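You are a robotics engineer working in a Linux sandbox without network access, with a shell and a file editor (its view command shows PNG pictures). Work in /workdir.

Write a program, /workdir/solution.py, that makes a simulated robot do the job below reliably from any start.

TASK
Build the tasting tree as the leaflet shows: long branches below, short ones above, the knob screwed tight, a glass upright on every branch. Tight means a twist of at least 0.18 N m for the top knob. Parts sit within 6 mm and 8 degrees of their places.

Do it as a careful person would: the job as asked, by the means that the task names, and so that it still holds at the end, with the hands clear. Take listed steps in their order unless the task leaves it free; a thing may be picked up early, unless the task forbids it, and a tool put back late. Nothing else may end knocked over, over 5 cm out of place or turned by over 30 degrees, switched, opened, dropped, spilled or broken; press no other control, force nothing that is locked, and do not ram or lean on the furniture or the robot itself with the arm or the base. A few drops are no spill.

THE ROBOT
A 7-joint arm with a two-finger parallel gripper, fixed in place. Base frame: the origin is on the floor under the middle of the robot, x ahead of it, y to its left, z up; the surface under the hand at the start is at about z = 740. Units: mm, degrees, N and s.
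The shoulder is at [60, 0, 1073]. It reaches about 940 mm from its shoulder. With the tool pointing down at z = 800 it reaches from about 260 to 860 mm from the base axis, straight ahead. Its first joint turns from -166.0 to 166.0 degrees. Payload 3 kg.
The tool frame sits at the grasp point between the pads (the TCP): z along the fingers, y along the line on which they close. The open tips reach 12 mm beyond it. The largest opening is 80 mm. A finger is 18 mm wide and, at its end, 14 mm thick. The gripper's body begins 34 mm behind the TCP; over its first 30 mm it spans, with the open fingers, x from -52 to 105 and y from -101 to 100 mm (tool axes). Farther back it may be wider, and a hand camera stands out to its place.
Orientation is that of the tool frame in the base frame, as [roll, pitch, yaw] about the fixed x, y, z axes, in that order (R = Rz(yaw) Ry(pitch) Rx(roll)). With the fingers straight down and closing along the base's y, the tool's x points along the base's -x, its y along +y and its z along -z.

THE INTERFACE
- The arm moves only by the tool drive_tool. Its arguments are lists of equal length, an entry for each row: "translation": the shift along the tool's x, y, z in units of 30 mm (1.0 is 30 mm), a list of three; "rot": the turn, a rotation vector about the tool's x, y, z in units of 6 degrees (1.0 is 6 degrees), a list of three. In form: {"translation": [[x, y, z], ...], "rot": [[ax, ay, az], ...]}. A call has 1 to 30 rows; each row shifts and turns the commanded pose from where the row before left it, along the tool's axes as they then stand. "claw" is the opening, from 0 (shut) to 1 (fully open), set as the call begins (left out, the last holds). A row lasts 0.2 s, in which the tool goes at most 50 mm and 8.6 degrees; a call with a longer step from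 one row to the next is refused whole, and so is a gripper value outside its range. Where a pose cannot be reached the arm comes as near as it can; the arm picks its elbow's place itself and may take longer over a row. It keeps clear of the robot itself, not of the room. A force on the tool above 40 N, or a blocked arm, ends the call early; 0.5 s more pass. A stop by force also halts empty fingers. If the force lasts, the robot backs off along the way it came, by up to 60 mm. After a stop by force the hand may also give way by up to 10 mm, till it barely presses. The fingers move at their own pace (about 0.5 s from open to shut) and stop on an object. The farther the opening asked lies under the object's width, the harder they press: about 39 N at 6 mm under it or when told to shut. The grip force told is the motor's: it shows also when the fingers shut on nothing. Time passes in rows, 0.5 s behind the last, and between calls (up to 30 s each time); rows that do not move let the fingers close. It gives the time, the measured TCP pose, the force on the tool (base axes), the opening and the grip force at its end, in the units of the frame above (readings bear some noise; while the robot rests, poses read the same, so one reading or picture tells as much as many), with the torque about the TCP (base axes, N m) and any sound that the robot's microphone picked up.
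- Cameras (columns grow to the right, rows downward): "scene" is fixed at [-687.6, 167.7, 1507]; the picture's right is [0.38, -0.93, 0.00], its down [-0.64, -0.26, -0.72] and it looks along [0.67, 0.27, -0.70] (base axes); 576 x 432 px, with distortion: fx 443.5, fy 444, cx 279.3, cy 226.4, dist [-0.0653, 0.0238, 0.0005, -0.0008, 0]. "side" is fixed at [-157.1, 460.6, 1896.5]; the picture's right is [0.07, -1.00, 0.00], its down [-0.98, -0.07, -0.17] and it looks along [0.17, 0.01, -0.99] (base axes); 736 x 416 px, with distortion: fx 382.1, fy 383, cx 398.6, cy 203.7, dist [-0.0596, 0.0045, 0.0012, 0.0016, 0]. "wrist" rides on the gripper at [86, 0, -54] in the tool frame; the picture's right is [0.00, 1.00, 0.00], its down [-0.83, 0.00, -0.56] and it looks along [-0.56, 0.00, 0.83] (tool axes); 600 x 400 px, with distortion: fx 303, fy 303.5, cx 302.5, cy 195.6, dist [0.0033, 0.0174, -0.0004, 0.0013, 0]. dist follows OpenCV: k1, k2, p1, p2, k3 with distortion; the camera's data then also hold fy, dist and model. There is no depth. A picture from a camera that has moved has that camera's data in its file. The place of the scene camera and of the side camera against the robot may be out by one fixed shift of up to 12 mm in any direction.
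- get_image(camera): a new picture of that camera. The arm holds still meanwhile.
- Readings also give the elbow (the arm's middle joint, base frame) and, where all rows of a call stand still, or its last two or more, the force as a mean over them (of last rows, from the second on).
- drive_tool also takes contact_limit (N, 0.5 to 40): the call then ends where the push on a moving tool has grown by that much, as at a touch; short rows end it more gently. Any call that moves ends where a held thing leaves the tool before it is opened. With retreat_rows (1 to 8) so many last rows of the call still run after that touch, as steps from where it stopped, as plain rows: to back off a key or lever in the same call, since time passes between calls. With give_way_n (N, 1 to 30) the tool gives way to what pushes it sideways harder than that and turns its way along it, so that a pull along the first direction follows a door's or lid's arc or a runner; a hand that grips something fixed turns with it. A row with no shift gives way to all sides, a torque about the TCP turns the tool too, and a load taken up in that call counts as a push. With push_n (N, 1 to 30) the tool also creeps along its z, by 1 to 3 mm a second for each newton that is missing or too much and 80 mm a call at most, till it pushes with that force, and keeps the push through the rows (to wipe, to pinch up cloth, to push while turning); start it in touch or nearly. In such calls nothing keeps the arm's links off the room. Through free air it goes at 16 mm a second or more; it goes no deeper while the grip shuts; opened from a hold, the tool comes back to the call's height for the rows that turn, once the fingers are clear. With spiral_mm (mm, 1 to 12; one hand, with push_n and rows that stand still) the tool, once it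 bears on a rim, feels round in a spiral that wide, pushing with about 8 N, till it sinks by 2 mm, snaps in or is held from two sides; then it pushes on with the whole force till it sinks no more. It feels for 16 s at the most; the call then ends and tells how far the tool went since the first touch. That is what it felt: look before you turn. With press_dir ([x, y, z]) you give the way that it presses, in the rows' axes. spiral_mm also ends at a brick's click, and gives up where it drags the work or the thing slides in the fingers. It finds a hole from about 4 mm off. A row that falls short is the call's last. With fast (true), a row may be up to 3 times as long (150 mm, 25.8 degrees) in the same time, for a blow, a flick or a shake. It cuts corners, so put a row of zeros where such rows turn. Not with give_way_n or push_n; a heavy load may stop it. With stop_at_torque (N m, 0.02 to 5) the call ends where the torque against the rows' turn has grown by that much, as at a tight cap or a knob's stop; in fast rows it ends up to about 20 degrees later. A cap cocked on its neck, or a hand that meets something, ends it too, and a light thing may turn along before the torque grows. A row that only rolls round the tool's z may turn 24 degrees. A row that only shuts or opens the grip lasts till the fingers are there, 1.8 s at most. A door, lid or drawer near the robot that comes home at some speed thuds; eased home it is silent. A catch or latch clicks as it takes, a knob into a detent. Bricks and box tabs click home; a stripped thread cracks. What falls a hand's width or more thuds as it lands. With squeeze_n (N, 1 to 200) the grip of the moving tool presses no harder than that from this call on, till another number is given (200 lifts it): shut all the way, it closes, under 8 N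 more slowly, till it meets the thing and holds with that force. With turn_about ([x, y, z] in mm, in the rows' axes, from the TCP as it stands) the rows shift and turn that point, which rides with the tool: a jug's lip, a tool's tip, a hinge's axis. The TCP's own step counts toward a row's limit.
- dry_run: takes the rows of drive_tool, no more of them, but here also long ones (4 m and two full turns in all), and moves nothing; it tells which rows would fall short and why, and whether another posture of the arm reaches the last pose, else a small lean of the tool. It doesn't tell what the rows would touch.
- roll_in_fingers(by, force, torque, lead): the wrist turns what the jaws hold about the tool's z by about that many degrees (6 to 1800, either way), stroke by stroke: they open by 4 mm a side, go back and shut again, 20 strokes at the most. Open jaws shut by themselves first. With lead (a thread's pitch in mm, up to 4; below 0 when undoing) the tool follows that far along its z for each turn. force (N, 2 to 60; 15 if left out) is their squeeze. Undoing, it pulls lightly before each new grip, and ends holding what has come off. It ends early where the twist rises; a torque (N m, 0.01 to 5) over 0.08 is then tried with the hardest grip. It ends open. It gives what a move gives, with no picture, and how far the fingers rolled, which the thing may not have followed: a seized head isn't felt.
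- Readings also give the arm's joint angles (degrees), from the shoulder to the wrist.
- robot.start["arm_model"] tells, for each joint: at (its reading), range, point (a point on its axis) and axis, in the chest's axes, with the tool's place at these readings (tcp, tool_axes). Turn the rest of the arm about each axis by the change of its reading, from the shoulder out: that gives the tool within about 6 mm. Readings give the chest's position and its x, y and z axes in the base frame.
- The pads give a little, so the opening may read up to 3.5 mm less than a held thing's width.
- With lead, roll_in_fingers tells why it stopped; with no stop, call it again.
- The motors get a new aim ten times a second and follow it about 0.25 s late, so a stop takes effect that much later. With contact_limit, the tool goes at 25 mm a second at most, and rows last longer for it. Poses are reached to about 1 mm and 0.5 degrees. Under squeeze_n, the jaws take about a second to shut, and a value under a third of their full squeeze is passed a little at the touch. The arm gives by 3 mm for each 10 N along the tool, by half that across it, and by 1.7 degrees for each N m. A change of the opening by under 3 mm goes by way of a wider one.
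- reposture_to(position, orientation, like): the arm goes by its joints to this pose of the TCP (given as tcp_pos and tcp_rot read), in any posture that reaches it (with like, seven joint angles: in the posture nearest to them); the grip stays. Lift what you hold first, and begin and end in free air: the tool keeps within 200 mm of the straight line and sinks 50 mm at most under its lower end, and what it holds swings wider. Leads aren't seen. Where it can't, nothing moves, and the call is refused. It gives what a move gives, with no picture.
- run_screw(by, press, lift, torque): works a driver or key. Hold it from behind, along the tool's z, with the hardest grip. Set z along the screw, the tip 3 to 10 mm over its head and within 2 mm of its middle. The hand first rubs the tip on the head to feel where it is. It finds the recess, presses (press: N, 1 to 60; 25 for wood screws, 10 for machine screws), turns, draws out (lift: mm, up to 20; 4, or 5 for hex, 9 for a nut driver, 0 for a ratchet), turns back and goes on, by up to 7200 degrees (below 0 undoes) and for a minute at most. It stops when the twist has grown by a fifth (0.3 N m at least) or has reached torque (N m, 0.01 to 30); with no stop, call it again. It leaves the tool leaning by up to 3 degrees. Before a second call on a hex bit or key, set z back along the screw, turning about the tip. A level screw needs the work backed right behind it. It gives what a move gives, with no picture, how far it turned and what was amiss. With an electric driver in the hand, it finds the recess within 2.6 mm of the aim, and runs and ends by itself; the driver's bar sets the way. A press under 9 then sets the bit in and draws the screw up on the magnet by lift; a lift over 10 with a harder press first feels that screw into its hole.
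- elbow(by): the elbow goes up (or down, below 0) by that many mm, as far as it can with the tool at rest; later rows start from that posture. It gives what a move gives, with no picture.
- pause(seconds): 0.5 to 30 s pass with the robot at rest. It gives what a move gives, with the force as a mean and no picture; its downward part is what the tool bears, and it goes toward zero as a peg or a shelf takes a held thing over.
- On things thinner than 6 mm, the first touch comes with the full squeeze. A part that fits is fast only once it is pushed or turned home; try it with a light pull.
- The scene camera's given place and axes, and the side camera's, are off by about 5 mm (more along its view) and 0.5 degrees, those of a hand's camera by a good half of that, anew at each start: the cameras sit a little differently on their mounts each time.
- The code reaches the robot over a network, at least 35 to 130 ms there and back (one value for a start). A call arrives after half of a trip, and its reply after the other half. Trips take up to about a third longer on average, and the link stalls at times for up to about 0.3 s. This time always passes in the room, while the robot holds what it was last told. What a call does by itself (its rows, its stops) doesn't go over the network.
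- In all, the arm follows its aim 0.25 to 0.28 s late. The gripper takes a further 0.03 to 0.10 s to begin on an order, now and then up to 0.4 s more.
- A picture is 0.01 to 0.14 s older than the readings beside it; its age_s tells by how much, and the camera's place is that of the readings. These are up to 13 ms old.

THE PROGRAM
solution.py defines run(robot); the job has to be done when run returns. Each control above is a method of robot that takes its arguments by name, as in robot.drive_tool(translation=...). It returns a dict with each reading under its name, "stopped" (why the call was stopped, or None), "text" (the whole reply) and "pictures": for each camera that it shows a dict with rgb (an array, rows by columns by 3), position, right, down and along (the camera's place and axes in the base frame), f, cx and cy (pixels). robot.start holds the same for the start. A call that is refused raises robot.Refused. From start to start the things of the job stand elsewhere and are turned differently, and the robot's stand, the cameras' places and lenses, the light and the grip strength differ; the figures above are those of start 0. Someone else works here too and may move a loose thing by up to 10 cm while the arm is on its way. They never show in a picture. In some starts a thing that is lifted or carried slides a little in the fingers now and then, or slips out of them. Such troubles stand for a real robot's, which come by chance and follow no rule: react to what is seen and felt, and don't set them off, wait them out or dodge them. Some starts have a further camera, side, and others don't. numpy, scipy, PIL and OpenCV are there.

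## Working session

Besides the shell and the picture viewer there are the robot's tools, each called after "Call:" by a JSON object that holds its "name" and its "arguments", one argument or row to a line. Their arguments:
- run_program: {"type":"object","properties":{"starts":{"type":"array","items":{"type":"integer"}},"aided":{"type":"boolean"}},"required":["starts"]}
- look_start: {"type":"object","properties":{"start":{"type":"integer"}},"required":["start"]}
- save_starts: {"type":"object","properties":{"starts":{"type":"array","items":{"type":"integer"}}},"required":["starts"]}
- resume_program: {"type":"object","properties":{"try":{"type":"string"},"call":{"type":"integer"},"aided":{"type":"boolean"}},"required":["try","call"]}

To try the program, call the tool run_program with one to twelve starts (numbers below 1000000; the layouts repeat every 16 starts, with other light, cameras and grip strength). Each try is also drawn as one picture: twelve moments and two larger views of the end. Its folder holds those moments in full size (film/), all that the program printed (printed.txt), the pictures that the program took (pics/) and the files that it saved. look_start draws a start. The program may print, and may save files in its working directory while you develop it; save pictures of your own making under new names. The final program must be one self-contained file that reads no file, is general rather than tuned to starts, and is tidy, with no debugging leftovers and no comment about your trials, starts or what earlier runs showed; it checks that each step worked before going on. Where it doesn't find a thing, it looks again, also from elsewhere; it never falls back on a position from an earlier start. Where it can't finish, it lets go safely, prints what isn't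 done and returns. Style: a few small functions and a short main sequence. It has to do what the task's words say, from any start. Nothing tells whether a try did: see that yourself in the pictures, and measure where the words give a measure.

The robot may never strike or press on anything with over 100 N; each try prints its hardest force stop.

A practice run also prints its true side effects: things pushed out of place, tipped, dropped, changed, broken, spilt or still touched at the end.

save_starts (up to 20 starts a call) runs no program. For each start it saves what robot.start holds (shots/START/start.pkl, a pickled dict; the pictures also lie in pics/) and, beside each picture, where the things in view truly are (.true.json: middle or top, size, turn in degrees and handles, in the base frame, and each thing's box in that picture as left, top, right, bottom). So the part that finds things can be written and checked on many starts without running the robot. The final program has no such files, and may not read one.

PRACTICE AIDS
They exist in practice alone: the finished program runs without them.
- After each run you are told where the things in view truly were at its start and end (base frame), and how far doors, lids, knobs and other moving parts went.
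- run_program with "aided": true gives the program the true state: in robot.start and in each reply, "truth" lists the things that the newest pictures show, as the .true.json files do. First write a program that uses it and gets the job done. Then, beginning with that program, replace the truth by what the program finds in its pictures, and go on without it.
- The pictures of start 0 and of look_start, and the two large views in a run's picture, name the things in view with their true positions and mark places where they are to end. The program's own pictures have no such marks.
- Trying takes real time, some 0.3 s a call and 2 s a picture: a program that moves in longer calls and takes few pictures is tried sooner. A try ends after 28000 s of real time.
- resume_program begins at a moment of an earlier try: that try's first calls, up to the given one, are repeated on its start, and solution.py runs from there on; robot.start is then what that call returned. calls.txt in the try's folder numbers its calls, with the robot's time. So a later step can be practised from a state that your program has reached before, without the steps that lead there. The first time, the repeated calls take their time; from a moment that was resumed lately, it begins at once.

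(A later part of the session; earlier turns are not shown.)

```bash
cd /workdir; cat src/f_choose.py src/g_steps.py src/h_main.py
```

```text
# ---------------------------------------------------------------- choosing how to move a part

class Plan(NamedTuple):
    grip: np.ndarray   # the hand in the part's frame
    pick: np.ndarray   # the part's pose, in the like turn that goes with the grip
    index: int         # of the seat
    turn: np.ndarray   # of the part on that seat


def ranked(room, kind, poses, grip, top=LOW_TOP):
    """Costs, indices and turns of the poses at which a part can be held in a grip, the best first."""
    options = [(room.cost(pose @ turn @ grip, top), index, turn)
               for index, pose in enumerate(poses) for turn in yaws(HANDLING[kind].turns)]
    return sorted((option for option in options if option[0] < np.inf), key=lambda option: option[0])


def upside_down(part):
    return part.kind == "knob" and tilt_of(part.pose) > 120


def grips_for(part):
    if upside_down(part):
        return UPSIDE_DOWN_GRIPS
    return LYING_GRIPS[part.kind] if part.kind in ROUND and tilt_of(part.pose) > 45 else HANDLING[part.kind].grips


def mounting_grips(part):
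    """On the tree a branch needs the camera outside."""
    return [grip for grip in grips_for(part) if not (part.kind in DISH_AT and grip[0, 0] < 0)]


def make_plan(cell, part, seats, grips, loose):
    """The easiest way to bring a part to one of some seats that avoids the loose parts given."""
    room, options = Room([cell.leaflet, cell.tree] + loose, part.kind), []
    taken = [bool(loose) and Room(loose).gap_round(part.kind, seat) < 5 for seat in seats]
    for rank, grip in enumerate(grips):
        picks = ranked(room, part.kind, [part.pose], grip)
        puts = picks and [put for put in ranked(room, part.kind, seats, grip, HIGH_TOP) if not taken[put[1]]]
        if puts:
            options.append((picks[0][0] + puts[0][0] + 6 * rank / len(grips), grip, picks, puts))
        if len(options) > 2 and min(option[0] for option in options) < 4:
            break
    cell.unwind()
    for _, grip, picks, puts in sorted(options, key=lambda option: option[0])[:8]:
        for _, _, turn in (picks[::2] + picks[1::2])[:8]:
            hand = part.pose @ turn @ grip
            fetch = cell.climb(backed(hand, HOVER), cell.level())[::-1] + [hand, at_height(hand, LOW_TOP)]
            if cell.can_pass(fetch):
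                for _, index, seated in puts[:6]:
                    goal = seats[index] @ seated @ grip
                    if cell.can_pass([fetch[-1], at_height(goal, HIGH_TOP), goal, backed(goal, HOVER)]):
                        return Plan(grip, part.pose @ turn, index, seated)
                break
    return None


def blockers(part, plan, seat, loose):
    """The loose parts that are in the way of a plan."""
    rooms = [(other, Room([other], part.kind)) for other in loose]
    return [other for other, room in rooms if room.gap_round(part.kind, seat) < 5
            or room.cost(plan.pick @ plan.grip) + room.cost(seat @ plan.turn @ plan.grip) == np.inf]


def crowded_out(cell, part, as_last=False):
    """Whether the tree would come too near a loose part, or leave no way to grip it as first or last of its kind."""
    places = list(itertools.chain(*cell.steps))
    own = [index for index, place in enumerate(places) if place.kind == part.kind]
    whole, then = (Part("foot", cell.tree.pose, tree_shape([(place.kind, place.seat) for place in some]))
                   for some in (places, places[:own[-1] + 1 if as_last else own[0]]))
    room = Room([cell.leaflet, then], part.kind)
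    if Room([whole]).gap_round(part.kind, part.pose) < 6 or room.gap_over(part.kind, part.pose) < 6:
        return True
    return not any(room.cost(part.pose @ turn @ grip) < 35
                   for grip in mounting_grips(part) for turn in yaws(HANDLING[part.kind].turns))


def hemmed_in(cell, pose):
    """Whether the leaflet or the arm's reach would keep the hand from some place of a tree at this pose."""
    members = []
    for step in cell.steps:
        kind = step[0].kind
        room = Room([cell.leaflet, Part("foot", pose, tree_shape(members))], kind)
        hands = [turn @ grip for grip in mounting_grips(Part(kind, pose)) for turn in yaws(HANDLING[kind].turns)
                 if grip[2, 2] < -0.85]
        for place in step:
            seat = raised(pose @ place.seat, HANDLING[kind].stop)
            if Room([cell.leaflet]).gap_over(kind, seat) < 3 or all(
                    room.cost(seat @ hand, HIGH_TOP) == np.inf for hand in hands):
                return True
        members += [(kind, place.seat) for place in step]
    return False


def can_grip(cell, part, foot):
    room = Room([cell.leaflet, Part("foot", foot)], part.kind)
    return any(ranked(room, part.kind, [part.pose], grip) for grip in grips_for(part))


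def way_to_room(cell, stuck):
    """The shortest free shift of the bare foot that gives room for the tree and to grip some parts, or None."""
    room, foot = Room(cell.besides(cell.tree)), cell.tree.pose
    for way in sorted(mesh(120, 15.0), key=np.linalg.norm):
        if (all(room.gap_round("foot", shift(*way * t) @ foot) > 4 for t in (0.25, 0.5, 0.75, 1))
                and inset(cell, (foot[:3, 3] + way)[None, :2])[0] > 90
                and all(all(can_grip(cell, part, pose) for part in stuck) and not hemmed_in(cell, pose)
                        for pose in (shift(*way) @ foot, shift(*0.75 * way) @ foot))):
            return way
    return None


def inset(cell, spots):
    """How far inside the table's edge some spots are."""
    edges = ConvexHull(cell.table[:, :2]).equations
    return -(spots @ edges[:, :2].T + edges[:, 2]).max(1)


def free_seats(cell, part, away_from=()):
    """Poses on a roomy spot of the table, well away from some points, from which the part is easy to fetch."""
    spots = cell.table[:, :2]
    radius, angle = np.hypot(*(spots - SHOULDER).T), bearing((spots - SHOULDER).T)
    room = KDTree(np.vstack([other.cloud[:, :2] for other in cell.besides(part)])).query(spots)[0]
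    merit = np.minimum(room, 150) - 0.03 * np.hypot(*(spots - part.at[:2]).T) - 0.1 * np.abs(radius - 600)
    for point in (cell.tree.at, *away_from):
        merit -= np.maximum(270 - np.hypot(*(spots - point[:2]).T), 0)
    merit[(inset(cell, spots) < 75) | (radius < 370) | (radius > 740) | (angle > 118)] = -np.inf
    best = merit.argmax()
    if upside_down(part):
        return [shift(*cell.table[best], rz=turn) @ KNOB_ON_ITS_SIDE for turn in range(0, 360, 30)]
    if part.kind not in DISH_AT:
        return [shift(*cell.table[best])]
    middle = shift(-0.6 * DISH_AT[part.kind])
    return [shift(*cell.table[best], rz=angle[best] + turn) @ middle for turn in range(120, 361, 30)]
# ---------------------------------------------------------------- handling parts

PITCH, TWIST, ROLL_FROM = 1.25, 0.26, 150.0


def check_hold(arm, kind):
    if abs(arm.opening - HANDLING[kind].width) > 4.5:
        raise Trouble("the %s is not between the fingers" % kind)


def check_grip(cell, view):
    """Takes the held part's pose in the fingers from a picture; it may have slid or swung there."""
    kind, rated = cell.held.kind, []
    check_hold(cell.arm, kind)
    shape = Shape([Placed(SHAPES[kind], inverse(cell.grip))])
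    for search in (False, True):
        held = Part(kind, view.hand, shape)
        if search:
            shifts = mesh(12, 1.0, np.array([[0, 0, 1.0], view.hand[:3, 0] / 2])) - [0, 0, 9]
            scan(held, [view], [], shifts, [shift(ry=angle) for angle in range(-36, 37, 3)])
        fit(held, [view], play=(3, 0.5, 3, 0.5, 4, 1), reaches=(8, 6, 4, 3, 2))
        rated.append((support(held, [view])[0] - 0.03 * search, held.pose @ inverse(cell.grip)))
        if rated[0][0] > 0.6:
            break
    score, pose = max(rated, key=lambda pair: pair[0])
    trace("inhand", cell.held, Part(kind, pose), [view], [])  #dev
    if score < 0.35:
        raise Trouble("the %s is not seen in the fingers" % kind)
    cell.held.pose, cell.grip = pose, inverse(pose) @ view.hand


def align(arm, goal):
    """Steps up to a pose till the hand stands there well."""
    for _ in range(3):
        if not arm.move(goal, 4.0, still=2, contact_limit=6):
            raise Trouble("the hand met something")
        if np.linalg.norm((arm.pose - goal)[:2, 3]) < 0.9:
            return


def reach_for(cell, part, grip):
    """Brings the open fingers round a part, after a look at it from close by; gives the hand's goal."""
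    arm = cell.arm
    if not cell.travel(backed(part.pose @ grip, HOVER), claw=HANDLING[part.kind].opening / 80):
        raise Trouble("the %s is out of reach" % part.kind)
    views = [cell.look()]
    if not cell.refit(part, views) or part.kind in DISH_AT and is_other_length(part, views, cell.besides(part)):
        raise Trouble("the %s is not where it was" % part.kind)
    goal = part.pose @ grip
    if not arm.follow(glide(arm.aim, backed(goal, 35), 5.0, ease=False)
                      + glide(backed(goal, 35), goal, 5.0, ease=False) + [goal], contact_limit=4):
        raise Trouble("the hand met something on its way to the %s" % part.kind)
    return goal


def pick(cell, part, plan):
    arm = cell.arm
    cell.doubted, part.pose = part, plan.pick
    goal = reach_for(cell, part, plan.grip)
    arm.shut(GENTLE_SQUEEZE if part.kind == "glass" else FULL_SQUEEZE)
    tell(cell, "shut", goal)  #dev
    check_hold(arm, part.kind)
    cell.loose.remove(part)
    cell.held, cell.grip, cell.origin = part, inverse(part.pose) @ arm.pose, goal
    cell.grip[:3, 3] -= cell.grip[:3, 1] * (cell.grip[:3, 1] @ (cell.grip - plan.grip)[:3, 3])
    if not arm.move(raised(arm.aim, 20), 5.0, contact_limit=8):
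        cell.held = None
        raise Trouble("the %s did not come up" % part.kind)
    cell.doubted = None
    check_hold(arm, part.kind)


def back_off(arm):
    arm.follow(glide(arm.aim, backed(arm.aim, 20), 5.0, ease=False)
               + glide(backed(arm.aim, 20), backed(arm.aim, HOVER), 15.0))


def release(cell):
    cell.arm.rest(4, claw=HANDLING[cell.held.kind].opening / 80)
    cell.held = None
    back_off(cell.arm)


def set_down(cell, goal):
    """Stands the held part on the table, where the hand's pose for that is about known."""
    arm = cell.arm
    if not cell.travel(raised(goal, 85)):
        raise Trouble("the place for the %s is out of reach" % cell.held.kind)
    if arm.move(raised(goal, 8), 5.0, contact_limit=4):
        arm.move(raised(goal, -8), 1.5, contact_limit=3)
    tell(cell, "set down", goal)  #dev
    release(cell)


def park(cell, part, away_from=()):
    """Puts a loose part on a free spot of the table; tells whether there was a way to do that."""
    seats = free_seats(cell, part, away_from)
    plan = make_plan(cell, part, seats, grips_for(part), [p for p in cell.loose if p is not part])
    if plan is None or part.parked > 1:
        return False
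    print("Moving a %s to a free spot." % part.kind)
    pick(cell, part, plan)
    seat = seats[plan.index] @ plan.turn
    if part.fallen:
        check_grip(cell, cell.look_from(raised(seat @ cell.grip, 85)))
    set_down(cell, seat @ cell.grip)
    part.pose, part.fallen, part.parked = seat, tilt_of(seat) > 45, part.parked + 1
    cell.loose.append(part)
    if not cell.refit(part, [cell.look()]):
        raise Trouble("the %s did not stay where it was put" % part.kind)
    return True


def shift_foot(cell, way):
    """Carries the bare foot by its rod, just off the table."""
    arm, foot, grip = cell.arm, cell.tree, HANDLING["foot"].grips[0]
    options = ranked(Room(cell.besides(foot), "foot"), "foot", [foot.pose], grip)
    if not options:
        raise Trouble("the foot cannot be gripped")
    print("Moving the foot to where the tree has room.")
    start = reach_for(cell, foot, options[0][2] @ grip)
    arm.shut()
    check_hold(arm, "foot")
    end = shift(*way) @ start
    if arm.follow(glide(start, raised(start, 12), 2.0) + [shift(*way * t) @ raised(start, 12)
                                                          for t in np.linspace(0, 1, 20)]):
        tell(cell, "carried", end)  #dev
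        arm.move(raised(end, -5), 1.5, contact_limit=12)
    tell(cell, "foot down", end)  #dev
    arm.rest(4, claw=HANDLING["foot"].opening / 80)
    back_off(arm)
    foot.pose = shift(*way) @ foot.pose
    cell.inspect()


def look_at_tree(cell, hand):
    """From beside the pose, where the held part hides little, checks the grip and the tree's place."""
    room = Room([cell.leaflet])
    sides = [within_reach(at_height(hand, cell.level()) @ shift(y=side)) for side in (-125, 125)]
    view = cell.look_from(min(sides, key=lambda side: room.cost(side) + distance(side, cell.arm.aim) / 100))
    check_grip(cell, view)
    known = cell.tree.pose
    if not cell.refit(cell.tree, [view], 8.0):
        raise Trouble("the tree is not where it was")
    if distance(cell.tree.pose, known) < 2 and abs(turn_of(inverse(known) @ cell.tree.pose)[2]) < 1.5:
        cell.tree.pose = known


def push_home(cell, seat):
    """Pushes the held part down, feeling for the hole where it gets no farther; tells whether it is home."""
    arm, kind = cell.arm, cell.held.kind
    way, height, spirals = HANDLING[kind], np.inf, 0 if kind == "glass" else 2

    def way_left():
        return (arm.pose @ inverse(cell.grip) - seat)[2, 3] - way.stop

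    for limit in (4, 6, 6, 6, 6, 6):
        upright = seat @ shift(ry=-0.7 * (kind in DISH_AT))
        upright[:3, 3] = (arm.aim @ inverse(cell.grip))[:3, 3]
        end = raised(upright, seat[2, 3] + way.stop - 4 - upright[2, 3])
        poses = glide(upright @ cell.grip, end @ cell.grip, way.creep, ease=False)
        arm.follow(poses + poses[-1:], give_way_n=1, contact_limit=limit)
        tell(cell, "pushed", seat @ cell.grip)  #dev
        check_hold(arm, kind)
        stuck = way_left() > height - 1.5
        if way_left() < (min(4.5, (way.entry - way.stop) / 2) if stuck else 2.2):
            return True
        if stuck and not spirals:
            return False
        if stuck:
            spirals -= 1
            arm.rest(5, 1.0, push_n=4, spiral_mm=4, press_dir=(-arm.aim[2, :3]).tolist())
            tell(cell, "spiral", seat @ cell.grip)  #dev
        height = way_left()
        if height < 2.2:
            return True
    return False


def has_swung(cell):
    """Whether a held branch has turned in the fingers instead of going into its socket."""
    if cell.held.kind in DISH_AT:
        check_grip(cell, cell.look())
    return cell.held.kind in DISH_AT and tilt_of(cell.held.pose) > 7


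def lower(cell, seat):
    """Brings the held part down on its seat, or else up again; tells whether it is home."""
    arm, kind = cell.arm, cell.held.kind
    entry = HANDLING[kind].entry
    if Room([cell.leaflet, cell.tree], kind).gap(raised(seat @ cell.grip, HANDLING[kind].stop)) <= 0:
        raise Trouble("the %s has moved too far in the fingers" % kind)
    if not cell.travel(raised(seat @ cell.grip, max(cell.level() - (seat @ cell.grip)[2, 3], entry + 8))):
        raise Trouble("the place of the %s is out of reach" % kind)
    if not arm.move(raised(seat @ cell.grip, entry + 8), 5.0, contact_limit=5):
        raise Trouble("the %s met something over the tree" % kind)
    view = cell.look()
    check_grip(cell, view)
    print("  tree under the hand %.2f/%d" % support(cell.tree, [view], [cell.held]))  #dev
    if support(cell.tree, [view], [cell.held])[0] < 0.25:
        raise Trouble("the tree is not under the hand")
    align(arm, raised(seat @ cell.grip, entry + 4))
    if push_home(cell, seat) and not has_swung(cell):
        return True
    arm.move(raised(arm.aim, seat[2, 3] + entry + 8 - (arm.aim @ inverse(cell.grip))[2, 3]), 3.0)
    return False


def mount(cell, part, place, plan):
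    """Fetches a part, puts it in its place on the tree, and checks that it sits there."""
    pick(cell, part, plan)
    for _ in range(3):
        look_at_tree(cell, cell.tree.pose @ place.seat @ plan.turn @ cell.grip)
        if lower(cell, cell.tree.pose @ place.seat @ plan.turn):
            release(cell)
            if not cell.check(place, [cell.look()]):
                raise Trouble("the %s does not sit in its place" % part.kind)
            return
    raise Trouble("the %s would not go in" % part.kind)


def takes_twist(arm):
    """Whether the knob, turned slowly in the hardest grip, stands up to the twist that counts as tight."""
    arm.shut(trust=1.0)
    check_hold(arm, "knob")
    start = arm.pose  #dev
    print("  torque", arm.reply["torque"])  #dev
    arm.follow([arm.aim @ shift(rz=0.4 * row) for row in range(1, 31)], stop_at_torque=TWIST)
    print("  twist", arm.reply["torque"], arm.reply["stopped"], six(inverse(start) @ arm.pose), arm.reply["text"][-200:])  #dev
    return "torque" in (arm.reply["stopped"] or "")


def roll_tight(cell):
    """Starts the gripped knob on its thread, and rolls it down; tells whether it has become tight."""
    arm = cell.arm
    arm.follow([arm.aim @ shift(rz=min(7.5 * row, 60)) for row in range(1, 11)], 1.0, push_n=4, stop_at_torque=0.1)
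    for _ in range(6):
        tell(cell, "roll", cell.tree.pose)  #dev
        arm.note(cell.robot.roll_in_fingers(by=1080, force=15, lead=PITCH, torque=TWIST))
        tell(cell, "roll end", cell.tree.pose)  #dev
        why = arm.reply["stopped"]
        if why and "twist" not in why:
            return False
        if why and takes_twist(arm):
            return True
    return False


def tighten(cell, place):
    """Screws down the knob that stands on the stud, and checks that it has gone down."""
    arm, seat = cell.arm, raised(cell.tree.pose @ place.seat, KNOB_TRAVEL)
    goal = hand_at((seat @ HANDLING["knob"].grips[0])[:3, 3], azimuth(seat) + ROLL_FROM)
    cell.unwind(ROLL_FROM)
    if not cell.travel(backed(goal, 40), claw=0.6):
        raise Trouble("the knob on the tree is out of reach")
    if not cell.check(place, [cell.look()]):
        raise Trouble("the knob is not on the stud")
    align(arm, goal)
    arm.shut()
    check_hold(arm, "knob")
    cell.tight = roll_tight(cell)
    tell(cell, "rolled", cell.tree.pose)  #dev
    arm.rest(4, 1.0, claw=0.55)
    back_off(arm)
    if not (cell.check(place, [cell.look()]) and cell.tight):
        raise Trouble("the knob is not screwed down tight")
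# ---------------------------------------------------------------- the job

MOST_SETBACKS = 8


def make_way(cell, part, seats, grips):
    """Parks a loose part that is in the way of bringing this one to some seats; tells whether one was moved."""
    plan, others = make_plan(cell, part, seats, grips, []), [p for p in cell.loose if p is not part]
    return bool(plan) and any(park(cell, other, (part.at, seats[plan.index][:3, 3]))
                              for other in blockers(part, plan, seats[plan.index], others))


def clear_away(cell, part):
    """Parks a part, and before it what is in the way of that; tells whether it was moved."""
    while not park(cell, part):
        if not make_way(cell, part, free_seats(cell, part), grips_for(part)):
            return False
    return True


def advance(cell):
    """Puts the next part on the tree, or else clears the way for it."""
    places = cell.due()
    kind = places[0].kind
    seats = [raised(cell.tree.pose @ place.seat, HANDLING[kind].stop) for place in places]
    parts = sorted((part for part in cell.loose if part.kind == kind), key=lambda p: distance(p.pose, cell.tree.pose))
    urgent = [part for part in parts if len(parts) > 1 and crowded_out(cell, part, as_last=True)]
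    if any(clear_away(cell, part) for part in urgent[1:]):
        return
    for part in sorted(parts, key=lambda part: part not in urgent):
        plan = make_plan(cell, part, seats, mounting_grips(part), [p for p in cell.loose if p is not part])
        if plan:
            mount(cell, part, places[plan.index], plan)
        if plan or part in urgent and clear_away(cell, part):
            return
    if not any(make_way(cell, part, seats, mounting_grips(part)) or clear_away(cell, part) for part in parts):
        raise Trouble("found no %s that can be brought to the tree" % kind)


def clear_hand(cell):
    """Puts back what is still in the hand, opens it, and lifts it clear."""
    arm = cell.arm
    arm.rest(5)
    if cell.held and arm.opening > 3:
        set_down(cell, cell.origin)
    cell.held = None
    arm.rest(3, claw=min(arm.opening + 10, 80) / 80)
    arm.follow(legs(cell.climb(arm.aim, cell.level())))


def make_room(cell):
    """Stands up fallen parts, and moves what the tree would grow over, or the foot if the tree has no room."""
    for part in list(cell.loose):
        if part.fallen or crowded_out(cell, part):
            clear_away(cell, part)
    stuck = [part for part in cell.loose if crowded_out(cell, part) and not can_grip(cell, part, cell.tree.pose)]
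    if not cell.places(True) and (stuck or hemmed_in(cell, cell.tree.pose)):
        way = way_to_room(cell, stuck)
        if way is not None:
            shift_foot(cell, way)
            make_room(cell)


def build(cell):
    """Looks at everything afresh, does the steps that are left, and inspects the tree."""
    clear_hand(cell)
    cell.unwind()
    cell.survey()
    cell.doubted = None
    print([p.kind[0] for p in cell.loose])  #dev
    make_room(cell)
    while cell.due():
        save(cell)  #dev
        knob = next((place for place in cell.places(True) if place.kind == "knob"), None)
        if knob and not cell.tight:
            tighten(cell, knob)
        else:
            advance(cell)
    cell.inspect()
    if cell.due():
        raise Trouble("a glass is no longer in its place")


def give_up(cell):
    try:
        clear_hand(cell)
    except (Trouble, cell.robot.Refused) as trouble:
        print("The hand could not be cleared: %s." % trouble)
    left = collections.Counter(place.kind for place in cell.places(False))
    notes = ["%d x %s not in place" % (count, kind) for kind, count in left.items()]
    print("Not done: %s." % ("; ".join(notes + ["the knob is not tight"] * (not cell.tight)) or "the last inspection"))


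def run(robot):
    robot = devlog.Rec(robot)  #dev
    cell, setbacks = Cell(robot), collections.Counter()
    while max(setbacks.values(), default=0) < MOST_SETBACKS:
        try:
            build(cell)
            print("The tree is built, with the knob tight and a glass on every branch.")
            return
        except (Trouble, robot.Refused) as trouble:
            print("Setback: %s." % trouble)
            setbacks[len(cell.places(True))] += 1
    give_up(cell)
```

```bash
cd /workdir; cat devtail.py devlog.py t8.py flt.sh shots.sh rp.py jl.py lib.py ik.py ed.py
```

```text
"dev helpers, exec'd after the sources"
import sys,pickle,os,time
sys.path.insert(0,'/workdir')
import devlog
np.set_printoptions(precision=2,suppress=True,linewidth=170)
CELL=[None]
T0=time.time()
def save(cell,name=None):
    name=name or 'p%d_%d'%(len(cell.places(True)),cell.robot.n);P=[p for p in [cell.leaflet,cell.tree,cell.held]+cell.loose]
    pickle.dump(dict(st={k:getattr(cell,k) for k in('drift','mount','table','grip','origin')},parts=[p and (p.kind,p.pose) for p in P],places=[p.pose for s in cell.steps for p in s],aim=cell.arm.aim),open(name+'.ck','wb'))
    print('CK',name,'call',cell.robot.n,'t',cell.arm.reply['clock'],'real',round(time.time()-T0))
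def trace(tag,part,trial,views,others):
    sc=support(trial,views,others);print(f'  {tag} {part.kind} #{SHOT[0]}',six(inverse(part.pose)@trial.pose),f'{sc[0]:.2f}/{sc[1]}');shot(views[-1],[trial],others)
def six(p): return np.r_[p[:3,3],turn_of(p)]
def tell(cell,tag,ref=None):
    r=cell.arm.reply;a=cell.arm
    print(tag,'t',r['clock'],'F',a.force,'w',r['gripper_width'],'g',r['gripper_force'],'' if ref is None else np.r_[(a.pose-ref)[:3,3],turn_of(inverse(ref)@a.pose)],(r['stopped'] or '')[11:50],{k[:150]:v for k,v in r.items() if k not in KNOWN and not k.startswith('stopped in')} or '')
KNOWN={'clock','tcp_pos','tcp_rot','wrist_force','torque','gripper_width','gripper_force','joint angles','elbow','stopped','text','pictures','truth','mean force','chest position','chest axes','stops so far',"joints allow a turn about the tool's z of"}
SHOT=[0]
def shot(view,parts,others=None):
    im=(255*(view.lens['rgb'][:,:,::-1]/255.)**.7).astype(np.uint8).copy()
    for p in parts:
        for u in view.outline(p,parts if others is None else others)[1]: cv2.circle(im,tuple(np.round(u*16).astype(int).tolist()),8,(255,0,255),-1,cv2.LINE_AA,4)
    cv2.imwrite('shot%03d.jpg'%SHOT[0],im);SHOT[0]+=1
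"""Development only: records every call of a run so that it can be replayed offline."""
import pickle,time
class Rec:
    def __init__(s,robot):
        s._r=robot;s.start=robot.start;s.Refused=robot.Refused;s._f=open('log.pkl','wb');pickle.dump(('start',{},robot.start),s._f);s.n=0
    def __getattr__(s,name):
        def call(**kw):
            try: r=getattr(s._r,name)(**kw)
            except s.Refused as e:
                pickle.dump((name,kw,e.args),s._f);s._f.flush();raise
            s.n+=1;s.last=r;pickle.dump((name,kw,r),s._f);s._f.flush();return r
        return call
def load(d):
    out=[]
    with open(d+'/log.pkl','rb') as f:
        while True:
            try: out.append(pickle.load(f))
            except EOFError: return out
class End(BaseException): pass
class Replay:
    class Refused(Exception): pass
    def __init__(s,d):
        s.log=load(d);s.start=s.log[0][2];s.n=0
    def __getattr__(s,name):
        def call(**kw):
            s.n+=1
            if s.n>=len(s.log): raise End('log over')
            n,k,r=s.log[s.n]
            if n!=name: raise End(f'diverged at {s.n}: {name} instead of {n}')
            if isinstance(r,tuple): raise s.Refused(*r)
            return r
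        return call
exec(open('/workdir/lib.py').read());exec(open('/workdir/ik.py').read())
import glob
d='runs/036_start41';c=load_ck(sorted(glob.glob(d+'/p6_205.ck'))[0])
V,L=views_of(d,c.mount,c.drift[:3,3],keep=lambda i,r:140<i<260)
for p in c.steps[0]: print(round(bearing((c.tree.pose@p.seat)[:3,0])),six if 0 else np.r_[(inverse(p.seat)@p.pose)[:3,3],turn_of(inverse(p.seat)@p.pose)])
p=[p for p in c.steps[0] if abs(bearing((c.tree.pose@p.seat)[:3,0])-162)<5][0]
for v in V:
    b=Part('long branch',c.tree.pose@p.seat);s0=support(b,[v]);
    if s0[1]<100: continue
    scan(b,[v],[],mesh(8,1,np.array([[0,0,1.]])),[shift(ry=a) for a in range(-4,5)])
    fit(b,[v],play=(.3,.3,5,.3,3,1))
    e=inverse(c.tree.pose@p.seat)@b.pose;print(v.call,np.round(s0[0],2),np.r_[e[:3,3],turn_of(e)],support(b,[v]),'dish z',round(apply(e,[84,0,0])[2],1))
#!/bin/bash
grep -v "^  refit\|^  inhand\|^pushed\|^shut\|^  kinds\|tree under\|^roll\|^  torque\|^  twist\|^set down\|^  unwind" runs/$1/printed.txt | cut -c1-${2:-170} | awk '/^CK/{printf "%s@%s ",$2,$4;next}{print}'
#!/bin/bash
d=${D:-$(ls -d /workdir/runs/* | tail -1)}; cd /workdir; rm -f v/a.png; python mont.py v/a.png ${C:-3} ${S:-0.75} $(for n in "$@"; do printf "$d/shot%03d.jpg " $n; done)
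"replays a run with its own program: rp.py dir last_call -> v/rp/*.ck"
import sys,os;sys.path.insert(0,'/workdir')
d=os.path.abspath(sys.argv[1]);last=int(sys.argv[2]);src=open(sys.argv[3] if len(sys.argv)>3 else '/workdir/solution.py').read()
os.makedirs('/workdir/v/rp',exist_ok=True);os.chdir('/workdir/v/rp')
exec(src.replace('robot = devlog.Rec(robot)','pass'))
_s=save
def save(cell,name=None):
    _s(cell,'c%d'%cell.robot.n)
    if cell.robot.n>=last: raise SystemExit
def trace(*a): pass
run(devlog.Replay(d))
"joint log: jl.py dir a b"
exec(open('/workdir/lib.py').read())
import sys
L=devlog.load(sys.argv[1]);a,b=int(sys.argv[2]),int(sys.argv[3]);aim=None
for i,(n,k,r) in enumerate(L):
    if not a<=i<=b: continue
    if n=='get_image': print(i,'img');continue
    if n=='dry_run': print(i,'dry',len(k['rot']),r['text'][:330].replace('\n',' | ') if isinstance(r,dict) else r);continue
    if not isinstance(r,dict): print(i,n,r);continue
    p=pose_of(r)
    print(i,n[:5],len(k.get('rot',[])),'t',r['clock'],'az %.0f r %.0f z %.0f turn %.0f tilt %.0f'%(azimuth(p),radius_of(p),p[2,3],wrist_turn(p),180-tilt_of(p)),np.round(r['joint angles']).astype(int),r['wrist_force'],(r['stopped'] or '')[:70],{x:y for x,y in r.items() if 'short' in x or 'limit' in x} or '')
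"dev: loads the sources as one module"
import glob as _g
for _f in sorted(_g.glob('/workdir/src/[a-y]_*.py')): exec(compile(open(_f).read(),_f,'exec'))
np.set_printoptions(precision=2,suppress=True,linewidth=170)
import devlog,json,pickle
from mont import mont
def pose_of(r):
    p=shift(*r['tcp_pos']);p[:3,:3]=Rotation.from_euler('xyz',r['tcp_rot'],degrees=True).as_matrix();return p
def views_of(d,mount=np.eye(4),drift=(0,0,0),keep=lambda i,r:True):
    L=devlog.load(d);V=[];last=None
    for i,(n,k,r) in enumerate(L):
        if not isinstance(r,dict): continue
        if 'tcp_pos' in r: last=r
        if 'wrist' in (r.get('pictures') or {}) and keep(i,last):
            v=View(r['pictures']['wrist'],pose_of(last),last['gripper_width']);v.camera=shift(*drift)@v.stated@mount;v.call=i;v.truth=r.get('truth');V.append(v)
    return V,L
NAMES={'tree foot':'foot','trunk sleeve':'sleeve','upper hub':'hub','tasting glass':'glass'}
def truth_part(t):
    k=NAMES.get(t['name'],t['name']);c=t['centre'];p=shift(c[0],c[1],c[2]-t['size'][2]/2,rz=t['yaw'])
    if 'branch' in k: p=p@shift(-(t['size'][0]/2-3.7))
    return Part(k,p)
def draw(view,parts,Z=1,others=None,crop=False,size=400):
    im=(255*(view.lens['rgb'][:,:,::-1]/255.)**.7).astype(np.uint8);uv=[view.outline(p,parts if others is None else others)[1] for p in parts];uv=np.vstack(uv+[np.zeros((0,2))])
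    if crop and len(uv):
        lo,hi=uv.min(0),uv.max(0);Z=size/((hi-lo).max()+24);m=(lo+hi)/2;A=np.array([[Z,0,size/2-Z*m[0]],[0,Z,size/2-Z*m[1]]]);sz=(size,size)
    elif crop: return np.zeros((size,size,3),np.uint8)
    else: A=np.array([[Z,0,0],[0,Z,0.]]);sz=(int(im.shape[1]*Z),int(im.shape[0]*Z))
    im=cv2.warpAffine(im,A,sz,flags=cv2.INTER_CUBIC)
    for u in uv: cv2.circle(im,tuple(np.round((A@np.r_[u,1])*16).astype(int).tolist()),12 if Z>1.2 else 6,(255,0,255),-1,cv2.LINE_AA,4)
    return im
def survey_dir(s): return f'/workdir/runs/00{7 if s<8 else 8}_start{s}'
"offline IK from the arm model"
from scipy.optimize import least_squares
import pickle,devlog
AM=pickle.load(open('/workdir/runs/028_start36/log.pkl','rb'))[2]['arm_model']
def fk(q):
    T=np.eye(4)
    for a,at,p,ax in zip(q,AM['at'],AM['point'],AM['axis']):
        ax=np.array(ax)/np.linalg.norm(ax)
        T=T@shift(*p)@shift(0,0,0,*(ax*(a-at)))@shift(*-np.array(p))
    H=np.eye(4);H[:3,:3]=np.array(AM['tool_axes']).T;H[:3,3]=AM['tcp']
    return shift(z=1073)@T@H
RG=np.array(AM['range'])
def ik(hand,q0=None,w3=0.02):
    q0=np.array([azimuth(hand),30,0,90,0,70,-wrist_turn(hand)] if q0 is None else q0,float);q0=np.clip(q0,RG[:,0]+1,RG[:,1]-1)
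    def f(q):
        e=inverse(hand)@fk(q);return np.r_[e[:3,3],4*turn_of(e),w3*q[2]]
    s=least_squares(f,q0,bounds=(RG[:,0],RG[:,1]));return s.x,np.linalg.norm(s.fun[:6])
def load_ck(f):
    d=pickle.load(open(f,'rb'))
    class R: start=dict(tcp_pos=[0,0,0],tcp_rot=[0,0,0])
    c=Cell(R);P=[p and Part(*p) for p in d['parts']];c.leaflet,c.tree,c.held,c.loose=P[0],P[1],P[2],P[3:]
    for k,v in d['st'].items(): setattr(c,k,v)
    for pl,po in zip([p for s in c.steps for p in s],d['places']): c.fill(pl,po)
    c.arm.aim=d['aim'];return c
def sub(f,a,b,n=1):
    s=open('/workdir/src/'+f).read();assert s.count(a)==n,(f,a,s.count(a));open('/workdir/src/'+f,'w').write(s.replace(a,b))
```

```bash
cd /workdir; grep -n "" runs/036_start41/printed.txt | sed -n 1,140p | cut -c1-200
```

```text
1:  calibrate foot #0 [-4.37 -1.4   0.42  0.    0.   -1.35] 0.70/1563
2:  refit long branch #1 [-0.22 -0.19  0.23  0.   -0.3  -3.62] -0.00/868
3:  refit long branch #2 [-2.06 -2.86  0.67 -0.07  0.13 -4.66] 0.01/826
4:  refit long branch #3 [-0.33 -0.17  0.38  0.   -0.39  3.69] 0.00/852
5:  refit long branch #4 [ 2.46 -2.75  0.25  0.01  0.23 -0.08] -0.02/820
6:['s', 'l', 'l', 'l', 's', 'l', 's', 's', 'k', 's', 'h', 'g', 'g', 'g', 'g', 'g', 'g', 'g', 'g']
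7:Moving a long branch to a free spot.
8:  refit long branch #5 [0.35 0.35 0.   0.   0.   0.44] 0.77/145
9:  kinds long branch dict_values([np.float64(68.67439691028596), np.float64(54.064633084633925)])
10:shut t 63.1 F [ 0.24 -0.04  0.18] w 7.9 g 24.8 [-0.36 -1.18 -0.42 -0.12  0.1  -0.16]  
11:set down t 82.7 F [ 0.4 -0.1  0.3] w 7.9 g 25.3 [ 0.74 -1.42 -0.   -0.04  0.1   0.21] row 7: the force on the tool changed by 
12:  refit long branch #6 [ 1.75  0.58  0.    0.    0.   -0.1 ] 0.84/164
13:CK p0_35 call 35 t 87.3 real 108
14:  refit long branch #7 [ 0.27  0.15  0.    0.    0.   -0.18] 0.81/245
15:  kinds long branch dict_values([np.float64(124.95085448026929), np.float64(105.32432592863125)])
16:shut t 111.8 F [-0.15 -0.26  0.33] w 7.7 g 20.0 [-0.44  0.06 -0.02 -0.02  0.3  -0.13]  
17:  inhand long branch #8 [0.01 0.11 0.57 0.16 0.36 0.07] 0.71/189
18:  refit foot #9 [-0.18 -0.07  0.    0.    0.    0.42] 0.76/410
19:  inhand long branch #10 [ 0.29 -0.62 -0.04  0.02 -0.31  0.13] 0.69/189
20:  tree under the hand 0.67/69
21:pushed t 130.9 F [0.  0.1 0.6] w 7.7 g 19.6 [-0.34  0.41 18.5  -0.11  0.65 -0.02] row 7: the force on the tool changed by 
22:pushed t 135.3 F [-1.   0.6 -0.6] w 7.7 g 20.4 [-0.14  0.21  1.8   0.15  0.25 -0.22] row 20: the force on the tool changed b 
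23:  inhand long branch #11 [-0.79  0.22  0.22  0.48  1.09 -0.16] 0.64/186
24:  refit long branch #12 [-0.33  0.68  1.15 -0.09 -0.14  0.09] 0.67/246
25:CK p1_57 call 57 t 140.0 real 165
26:  refit long branch #13 [-4.35  1.72  0.    0.    0.   -2.99] 0.81/260
27:  kinds long branch dict_values([np.float64(133.41148636900004), np.float64(111.46944075414605)])
28:shut t 154.9 F [-0.22 -0.2   0.08] w 8.0 g 25.4 [ 0.09  0.36 -0.12 -0.31  0.   -0.03]  
29:  inhand long branch #14 [-1.26  0.38 -0.7  -0.15 -0.03 -0.04] 0.66/183
30:  refit foot #15 [0.25 0.31 0.   0.   0.   0.13] 0.72/577
31:  inhand long branch #16 [ 0.8   0.11  1.1  -0.03  0.08 -0.11] 0.68/189
32:  tree under the hand 0.65/244
33:pushed t 173.4 F [ 0.3  0.1 -1. ] w 8.0 g 24.8 [ 0.34  0.42 18.06  0.11  0.65 -0.11] row 8: the force on the tool changed by 
34:pushed t 177.3 F [0.5 0.3 0.5] w 8.0 g 24.2 [ 0.64  0.52  1.86  0.11  0.65 -0.11] row 17: the force on the tool changed b 
35:  inhand long branch #17 [-0.21  0.24  0.25 -0.07  0.08 -0.15] 0.69/189
36:  refit long branch #18 [-0.02  0.33  1.1   0.06  0.78 -0.16] 0.71/227
37:CK p2_77 call 77 t 182.1 real 220
38:  refit long branch #19 [-0.76 -1.28  0.    0.    0.    0.43] 0.78/261
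39:  kinds long branch dict_values([np.float64(125.42927592965228), np.float64(106.08256859499477)])
40:shut t 198.2 F [ 0.24 -0.21 -0.09] w 7.9 g 20.2 [-0.04 -0.19  0.48  0.2  -0.1   0.01]  
41:  inhand long branch #20 [ 0.1   0.9   1.01  0.47  0.31 -0.04] 0.67/189
42:  refit foot #21 [-0.29 -0.3   0.    0.    0.    0.6 ] 0.67/589
43:  inhand long branch #22 [-0.06  0.33 -0.56 -0.02 -0.22 -0.82] 0.66/187
44:  tree under the hand 0.68/254
45:pushed t 218.1 F [-1.  -0.4 -0.5] w 7.9 g 20.4 [-0.02 -0.92 18.68 -0.27  0.62 -0.14] row 8: the force on the tool changed by 
46:pushed t 223.1 F [0.6 0.2 1.2] w 7.9 g 20.2 [ 0.88  2.28  0.08 -0.27 -2.28 -0.15]  
47:  inhand long branch #23 [-3.31 -0.59 21.19 -0.13 22.    0.36] 0.70/174
48:  inhand long branch #24 [ 0.18 -0.52 -3.12  0.02 -1.77  0.37] 0.76/170
49:  refit foot #25 [ 0.5  -0.21  0.    0.    0.   -0.03] 0.73/793
50:Setback: the long branch has moved too far in the fingers.
51:set down t 241.1 F [-0.2  0.5  0.1] w 7.9 g 20.1 [ 0.06  0.21 18.58 -0.12  0.   -0.09] row 16: the force on the tool changed b 
52:  refit foot #26 [-0.09 -0.77  0.    0.    0.   -0.01] 0.72/3274
53:  refit foot #27 [ 0.14  0.84  0.    0.    0.   -0.01] 0.72/3201
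54:  refit long branch #28 [-1.3  -2.61  0.29 -0.12 -0.8  -4.73] 0.01/820
55:  refit long branch #29 [ 1.45  0.38  0.27  0.06 -1.38  3.55] -0.01/862
56:['l', 's', 'l', 's', 's', 's', 'k', 's', 'h', 'g', 'g', 'g', 'g', 'g', 'g', 'g', 'g']
57:CK p2_121 call 121 t 278.3 real 348
58:  refit long branch #30 [-0.19  1.02  0.    0.    0.    0.98] 0.78/259
59:  kinds long branch dict_values([np.float64(125.08978830077609), np.float64(104.49002508442175)])
60:shut t 308.6 F [0.03 0.08 0.01] w 7.9 g 22.2 [-0.65  0.26 -0.12  0.09 -0.1  -0.08]  
61:  inhand long branch #31 [-0.57  0.13  0.42  0.27  0.32 -0.02] 0.67/189
62:  refit foot #32 [-0.11 -0.63  0.    0.    0.    0.69] 0.68/597
63:  inhand long branch #33 [ 0.55 -0.11  0.22  0.06 -0.3   0.18] 0.67/189
64:  tree under the hand 0.68/247
65:pushed t 328.9 F [ 0.3 -0.1 -0.6] w 7.9 g 21.7 [-0.19  0.   18.41  0.01  0.28 -0.18] row 7: the force on the tool changed by 
66:pushed t 333.8 F [-0.4 -0.3 -0.7] w 7.9 g 21.8 [-0.29 -0.1   0.51  0.02  0.08 -0.08] row 22: the force on the tool changed b 
67:  inhand long branch #34 [-0.54 -0.2   1.7   0.05  1.62 -0.11] 0.69/186
68:  refit long branch #35 [-0.14  0.01  1.31  0.06  0.72 -0.03] 0.68/246
69:CK p3_141 call 141 t 338.6 real 410
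70:  refit long branch #36 [0.26 0.56 0.   0.   0.   0.49] 0.85/262
71:  kinds long branch dict_values([np.float64(143.3601467796371), np.float64(122.50577945062713)])
72:shut t 354.6 F [-0.14  0.07  0.07] w 7.8 g 19.3 [-0.21 -0.88  0.68 -0.12 -0.1  -0.1 ]  
73:  inhand long branch #37 [-0.92  0.24  0.04  0.04  0.29  0.14] 0.69/188
74:  refit foot #38 [ 0.1  -0.01  0.    0.    0.    0.12] 0.68/823
75:  inhand long branch #39 [ 0.59  0.62 -0.02 -0.31 -0.34 -0.55] 0.67/188
76:  tree under the hand 0.55/434
77:pushed t 380.5 F [-0.4  0.3  0. ] w 7.8 g 20.0 [ 0.41 -0.34 17.85 -0.04  0.54  0.22] row 8: the force on the tool changed by 
78:pushed t 384.4 F [ 0.5  0.1 -0.5] w 7.8 g 20.0 [-0.69 -0.64  3.95 -0.03 -0.06  0.32] row 17: the force on the tool changed b 
79:pushed t 385.9 F [0.  0.3 0.2] w 7.8 g 19.8 [-0.59 -0.44  4.25  0.47  0.65  0.31] row 5: the force on the tool changed by 
80:  inhand long branch #40 [-1.98 -1.45  1.52  0.12  2.44  0.61] 0.62/184
81:  refit long branch #41 [-1.42  0.07  0.94 -0.02  0.75  0.34] 0.67/246
82:CK p4_166 call 166 t 390.6 real 481
83:  refit sleeve #42 [ 1.17 -0.67  0.    0.    0.    0.  ] 0.62/105
84:shut t 410.0 F [-0.08 -0.12  0.06] w 23.2 g 31.9 [ 0.45  0.33 -0.82  0.    0.1  -0.1 ]  
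85:  inhand sleeve #43 [0.16 0.09 0.14 0.03 0.21 0.  ] 0.61/77
86:  refit foot #44 [-0.21 -0.03  0.    0.    0.    0.3 ] 0.67/1109
87:  inhand sleeve #45 [ 0.12 -0.33  0.29 -0.05 -0.06 -0.  ] 0.59/76
88:  tree under the hand 0.63/1131
89:pushed t 430.2 F [ 0.4  0.8 -1.2] w 23.1 g 31.4 [-0.04  0.34 10.13  0.12 -0.34  0.45]  
90:  refit sleeve #46 [-1.5   0.24 -0.71 -0.03  0.55 -0.  ] 0.63/82
91:CK p5_186 call 186 t 434.6 real 531
92:  refit hub #47 [ 1.25  0.15  0.    0.    0.   -0.22] 0.82/195
93:shut t 446.9 F [ 0.   -0.16  0.07] w 58.6 g 31.6 [-0.07 -0.36 -1.02 -0.06  0.1  -0.17]  
94:  inhand hub #48 [ 0.32  0.42 -0.17  0.17 -0.34  0.02] 0.81/152
95:  refit foot #49 [-0.07 -0.51  0.    0.    0.   -0.11] 0.66/1151
96:  inhand hub #50 [-0.58 -0.25  0.66 -0.49  0.28 -0.18] 0.79/151
97:  tree under the hand 0.72/892
98:pushed t 462.0 F [-1.   0.6 -2.6] w 58.6 g 32.3 [-0.05 -0.23 22.    0.18 -0.11 -0.06] row 14: the force on the tool changed b 
99:pushed t 466.3 F [-0.1  0.1 -0.7] w 58.6 g 31.3 [-0.35 -0.23  0.7   0.18 -0.01 -0.06] row 19: the force on the tool changed b 
100:  refit hub #51 [-0.25 -0.04  0.19  0.12  0.11  0.22] 0.78/177
101:CK p6_205 call 205 t 470.7 real 567
102:  refit knob #52 [ 0.29 -0.23  0.    0.    0.    0.  ] 0.72/70
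103:shut t 483.2 F [ 0.02 -0.03 -0.09] w 27.1 g 31.4 [-1.31  0.02 -0.52  0.18  0.    0.1 ]  
104:  inhand knob #53 [ 1.42 -0.03 -0.41  0.33  0.66 -0.07] 0.53/61
105:  refit foot #54 [-0.2  -0.27  0.    0.    0.   -0.  ] 0.73/1101
106:  inhand knob #55 [  9.49   0.51   8.17  -0.09 -37.5    0.33] 0.50/40
107:  tree under the hand 0.67/1053
108:pushed t 499.7 F [ 1.4 -1.1  0.5] w 27.1 g 31.2 [ 1.24 -0.27 11.46 -0.09  0.16 -0.23] row 5: the force on the tool changed by 
109:pushed t 501.1 F [ 0.9 -0.5  0.3] w 27.1 g 31.2 [ 1.74 -0.77 10.26 -0.09  0.16 -0.23] row 5: the force on the tool changed by 
110:spiral t 514.1 F [ 0.5  -1.34  3.63] w 27.1 g 31.1 [ -0.66 -12.87   5.86  -0.12   0.56  -0.04]  {'the tool went since the first touch': [-2.6, -11.9, -4.1]}
111:  refit knob #56 [ 3.29 -2.6  -0.09  0.02 -0.03 -0.  ] 0.18/58
112:Setback: the knob does not sit in its place.
113:  refit foot #57 [-0.25 -1.04  0.    0.    0.    0.08] 0.65/4738
114:  refit foot #58 [ 0.21  0.98  0.    0.    0.   -0.01] 0.64/4551
115:  refit knob #59 [-4.32  1.54  0.54  0.09 -0.24 -0.  ] 0.04/288
116:  fell short 0 0 [149.9, -73.2, -54.0, 173.8, -50.8, 85.4, 13.0]
117:  unwind [140.  -7. -39. 122.  -5.  64.   4.] 598.4 [ 99.  -6.   1. 122.   0.  63.   0.] 600.4
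118:  fallen knob #60 [  23.51   22.44  -48.15   18.44   10.04 -121.78] 0.09/240
119:  fallen knob #61 [-10.34  -6.46 -52.71   7.19   9.29 -75.23] 0.07/225
120:  fallen knob #62 [ -12.6   -13.    -36.08   11.35    5.09 -131.28] 0.11/216
121:  fallen knob #63 [-17.99  -6.58 -48.62   3.06   7.9  -42.34] 0.11/196
122:  fell short 0 0 [150.2, -72.8, -54.1, 173.8, -50.9, 85.0, 13.3]
123:  unwind [141.  -6. -40. 121.  -4.  64.   3.] 753.8 [ 98.  -6.   2. 122.  -0.  63.   0.] 755.8
124:  fallen knob #64 [ 18.71  13.8  -52.6  -12.69   1.02 170.37] 0.10/253
125:  fallen knob #65 [-22.38 -12.78 -43.8    0.23  23.3   -1.13] 0.07/248
126:['s', 's', 's', 's', 'g', 'g', 'g', 'g', 'g', 'g', 'g', 'g']
127:CK p6_320 call 320 t 799.1 real 883
128:Setback: found no knob that can be brought to the tree.
129:  unwind [102. -15. -66. 122. -15.  65. -34.] 813.6 [ 33.  -6.  -2. 122.  -0.  64. -45.] 816.4
130:  refit foot #66 [-0.15 -0.89  0.    0.    0.   -0.01] 0.65/4785
131:  refit foot #67 [0.15 0.87 0.   0.   0.   0.01] 0.64/4573
132:  refit knob #68 [-3.9   1.97  0.46 -0.02 -0.48 -0.  ] 0.02/288
133:  fallen knob #69 [-18.9  -10.04 -45.58   1.8   19.44 -10.45] 0.07/244
134:  fallen knob #70 [ -17.33  -14.03  -38.16    9.22    4.96 -123.14] 0.12/238
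135:  fell short 0 0 [129.3, -39.1, -15.7, 171.3, -15.2, 53.6, -9.8]
136:  fell short -77 -77 [129.2, -39.0, -15.7, 171.2, -15.0, 53.6, -9.6]
137:  fallen knob #71 [-13.3  -14.08 -32.65 -11.58   1.17 168.06] 0.11/275
138:  fallen knob #72 [-17.24 -10.5  -48.86  -0.37   4.46   9.36] 0.11/195
139:  fallen knob #73 [-13.26 -15.39 -48.31  -0.91   6.5   15.89] 0.06/249
140:  fallen knob #74 [-17.33 -19.63 -49.4   -1.88  15.58  13.69] 0.06/271
```

```bash
cd /workdir; ls runs | tr '\n' ' '; df -h . | tail -1; du -sh runs
```

```text
002_start0 003_start0 004_start0 005_start0 006_start0 007_start0 007_start1 007_start2 007_start3 007_start4 007_start5 007_start6 007_start7 008_start10 008_start11 008_start12 008_start13 008_start14 008_start15 008_start8 008_start9 009_start1 010_start1 011_start1 012_start1 013_start1 014_start1 015_start1 016_start1 017_start1 018_start1 019_start2 020_start2 021_start2 022_start3 023_start4 025_start20 026_start4 027_start21 027_start23 027_start25 027_start36 028_start21 028_start26 028_start29 028_start36 029_start101 029_start17 029_start230 029_start35 030_start0 030_start10 030_start17 030_start5 031_start101 031_start17 031_start230 031_start35 032_start101 032_start230 032_start34 032_start40 032_start43 032_start44 032_start46 032_start47 033_start46 034_start22 034_start24 034_start30 034_start32 035_start46 036_start19 036_start24 036_start28 036_start41 /dev/vda        252G  5.8G   76G   8% /
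4.3G	runs
```

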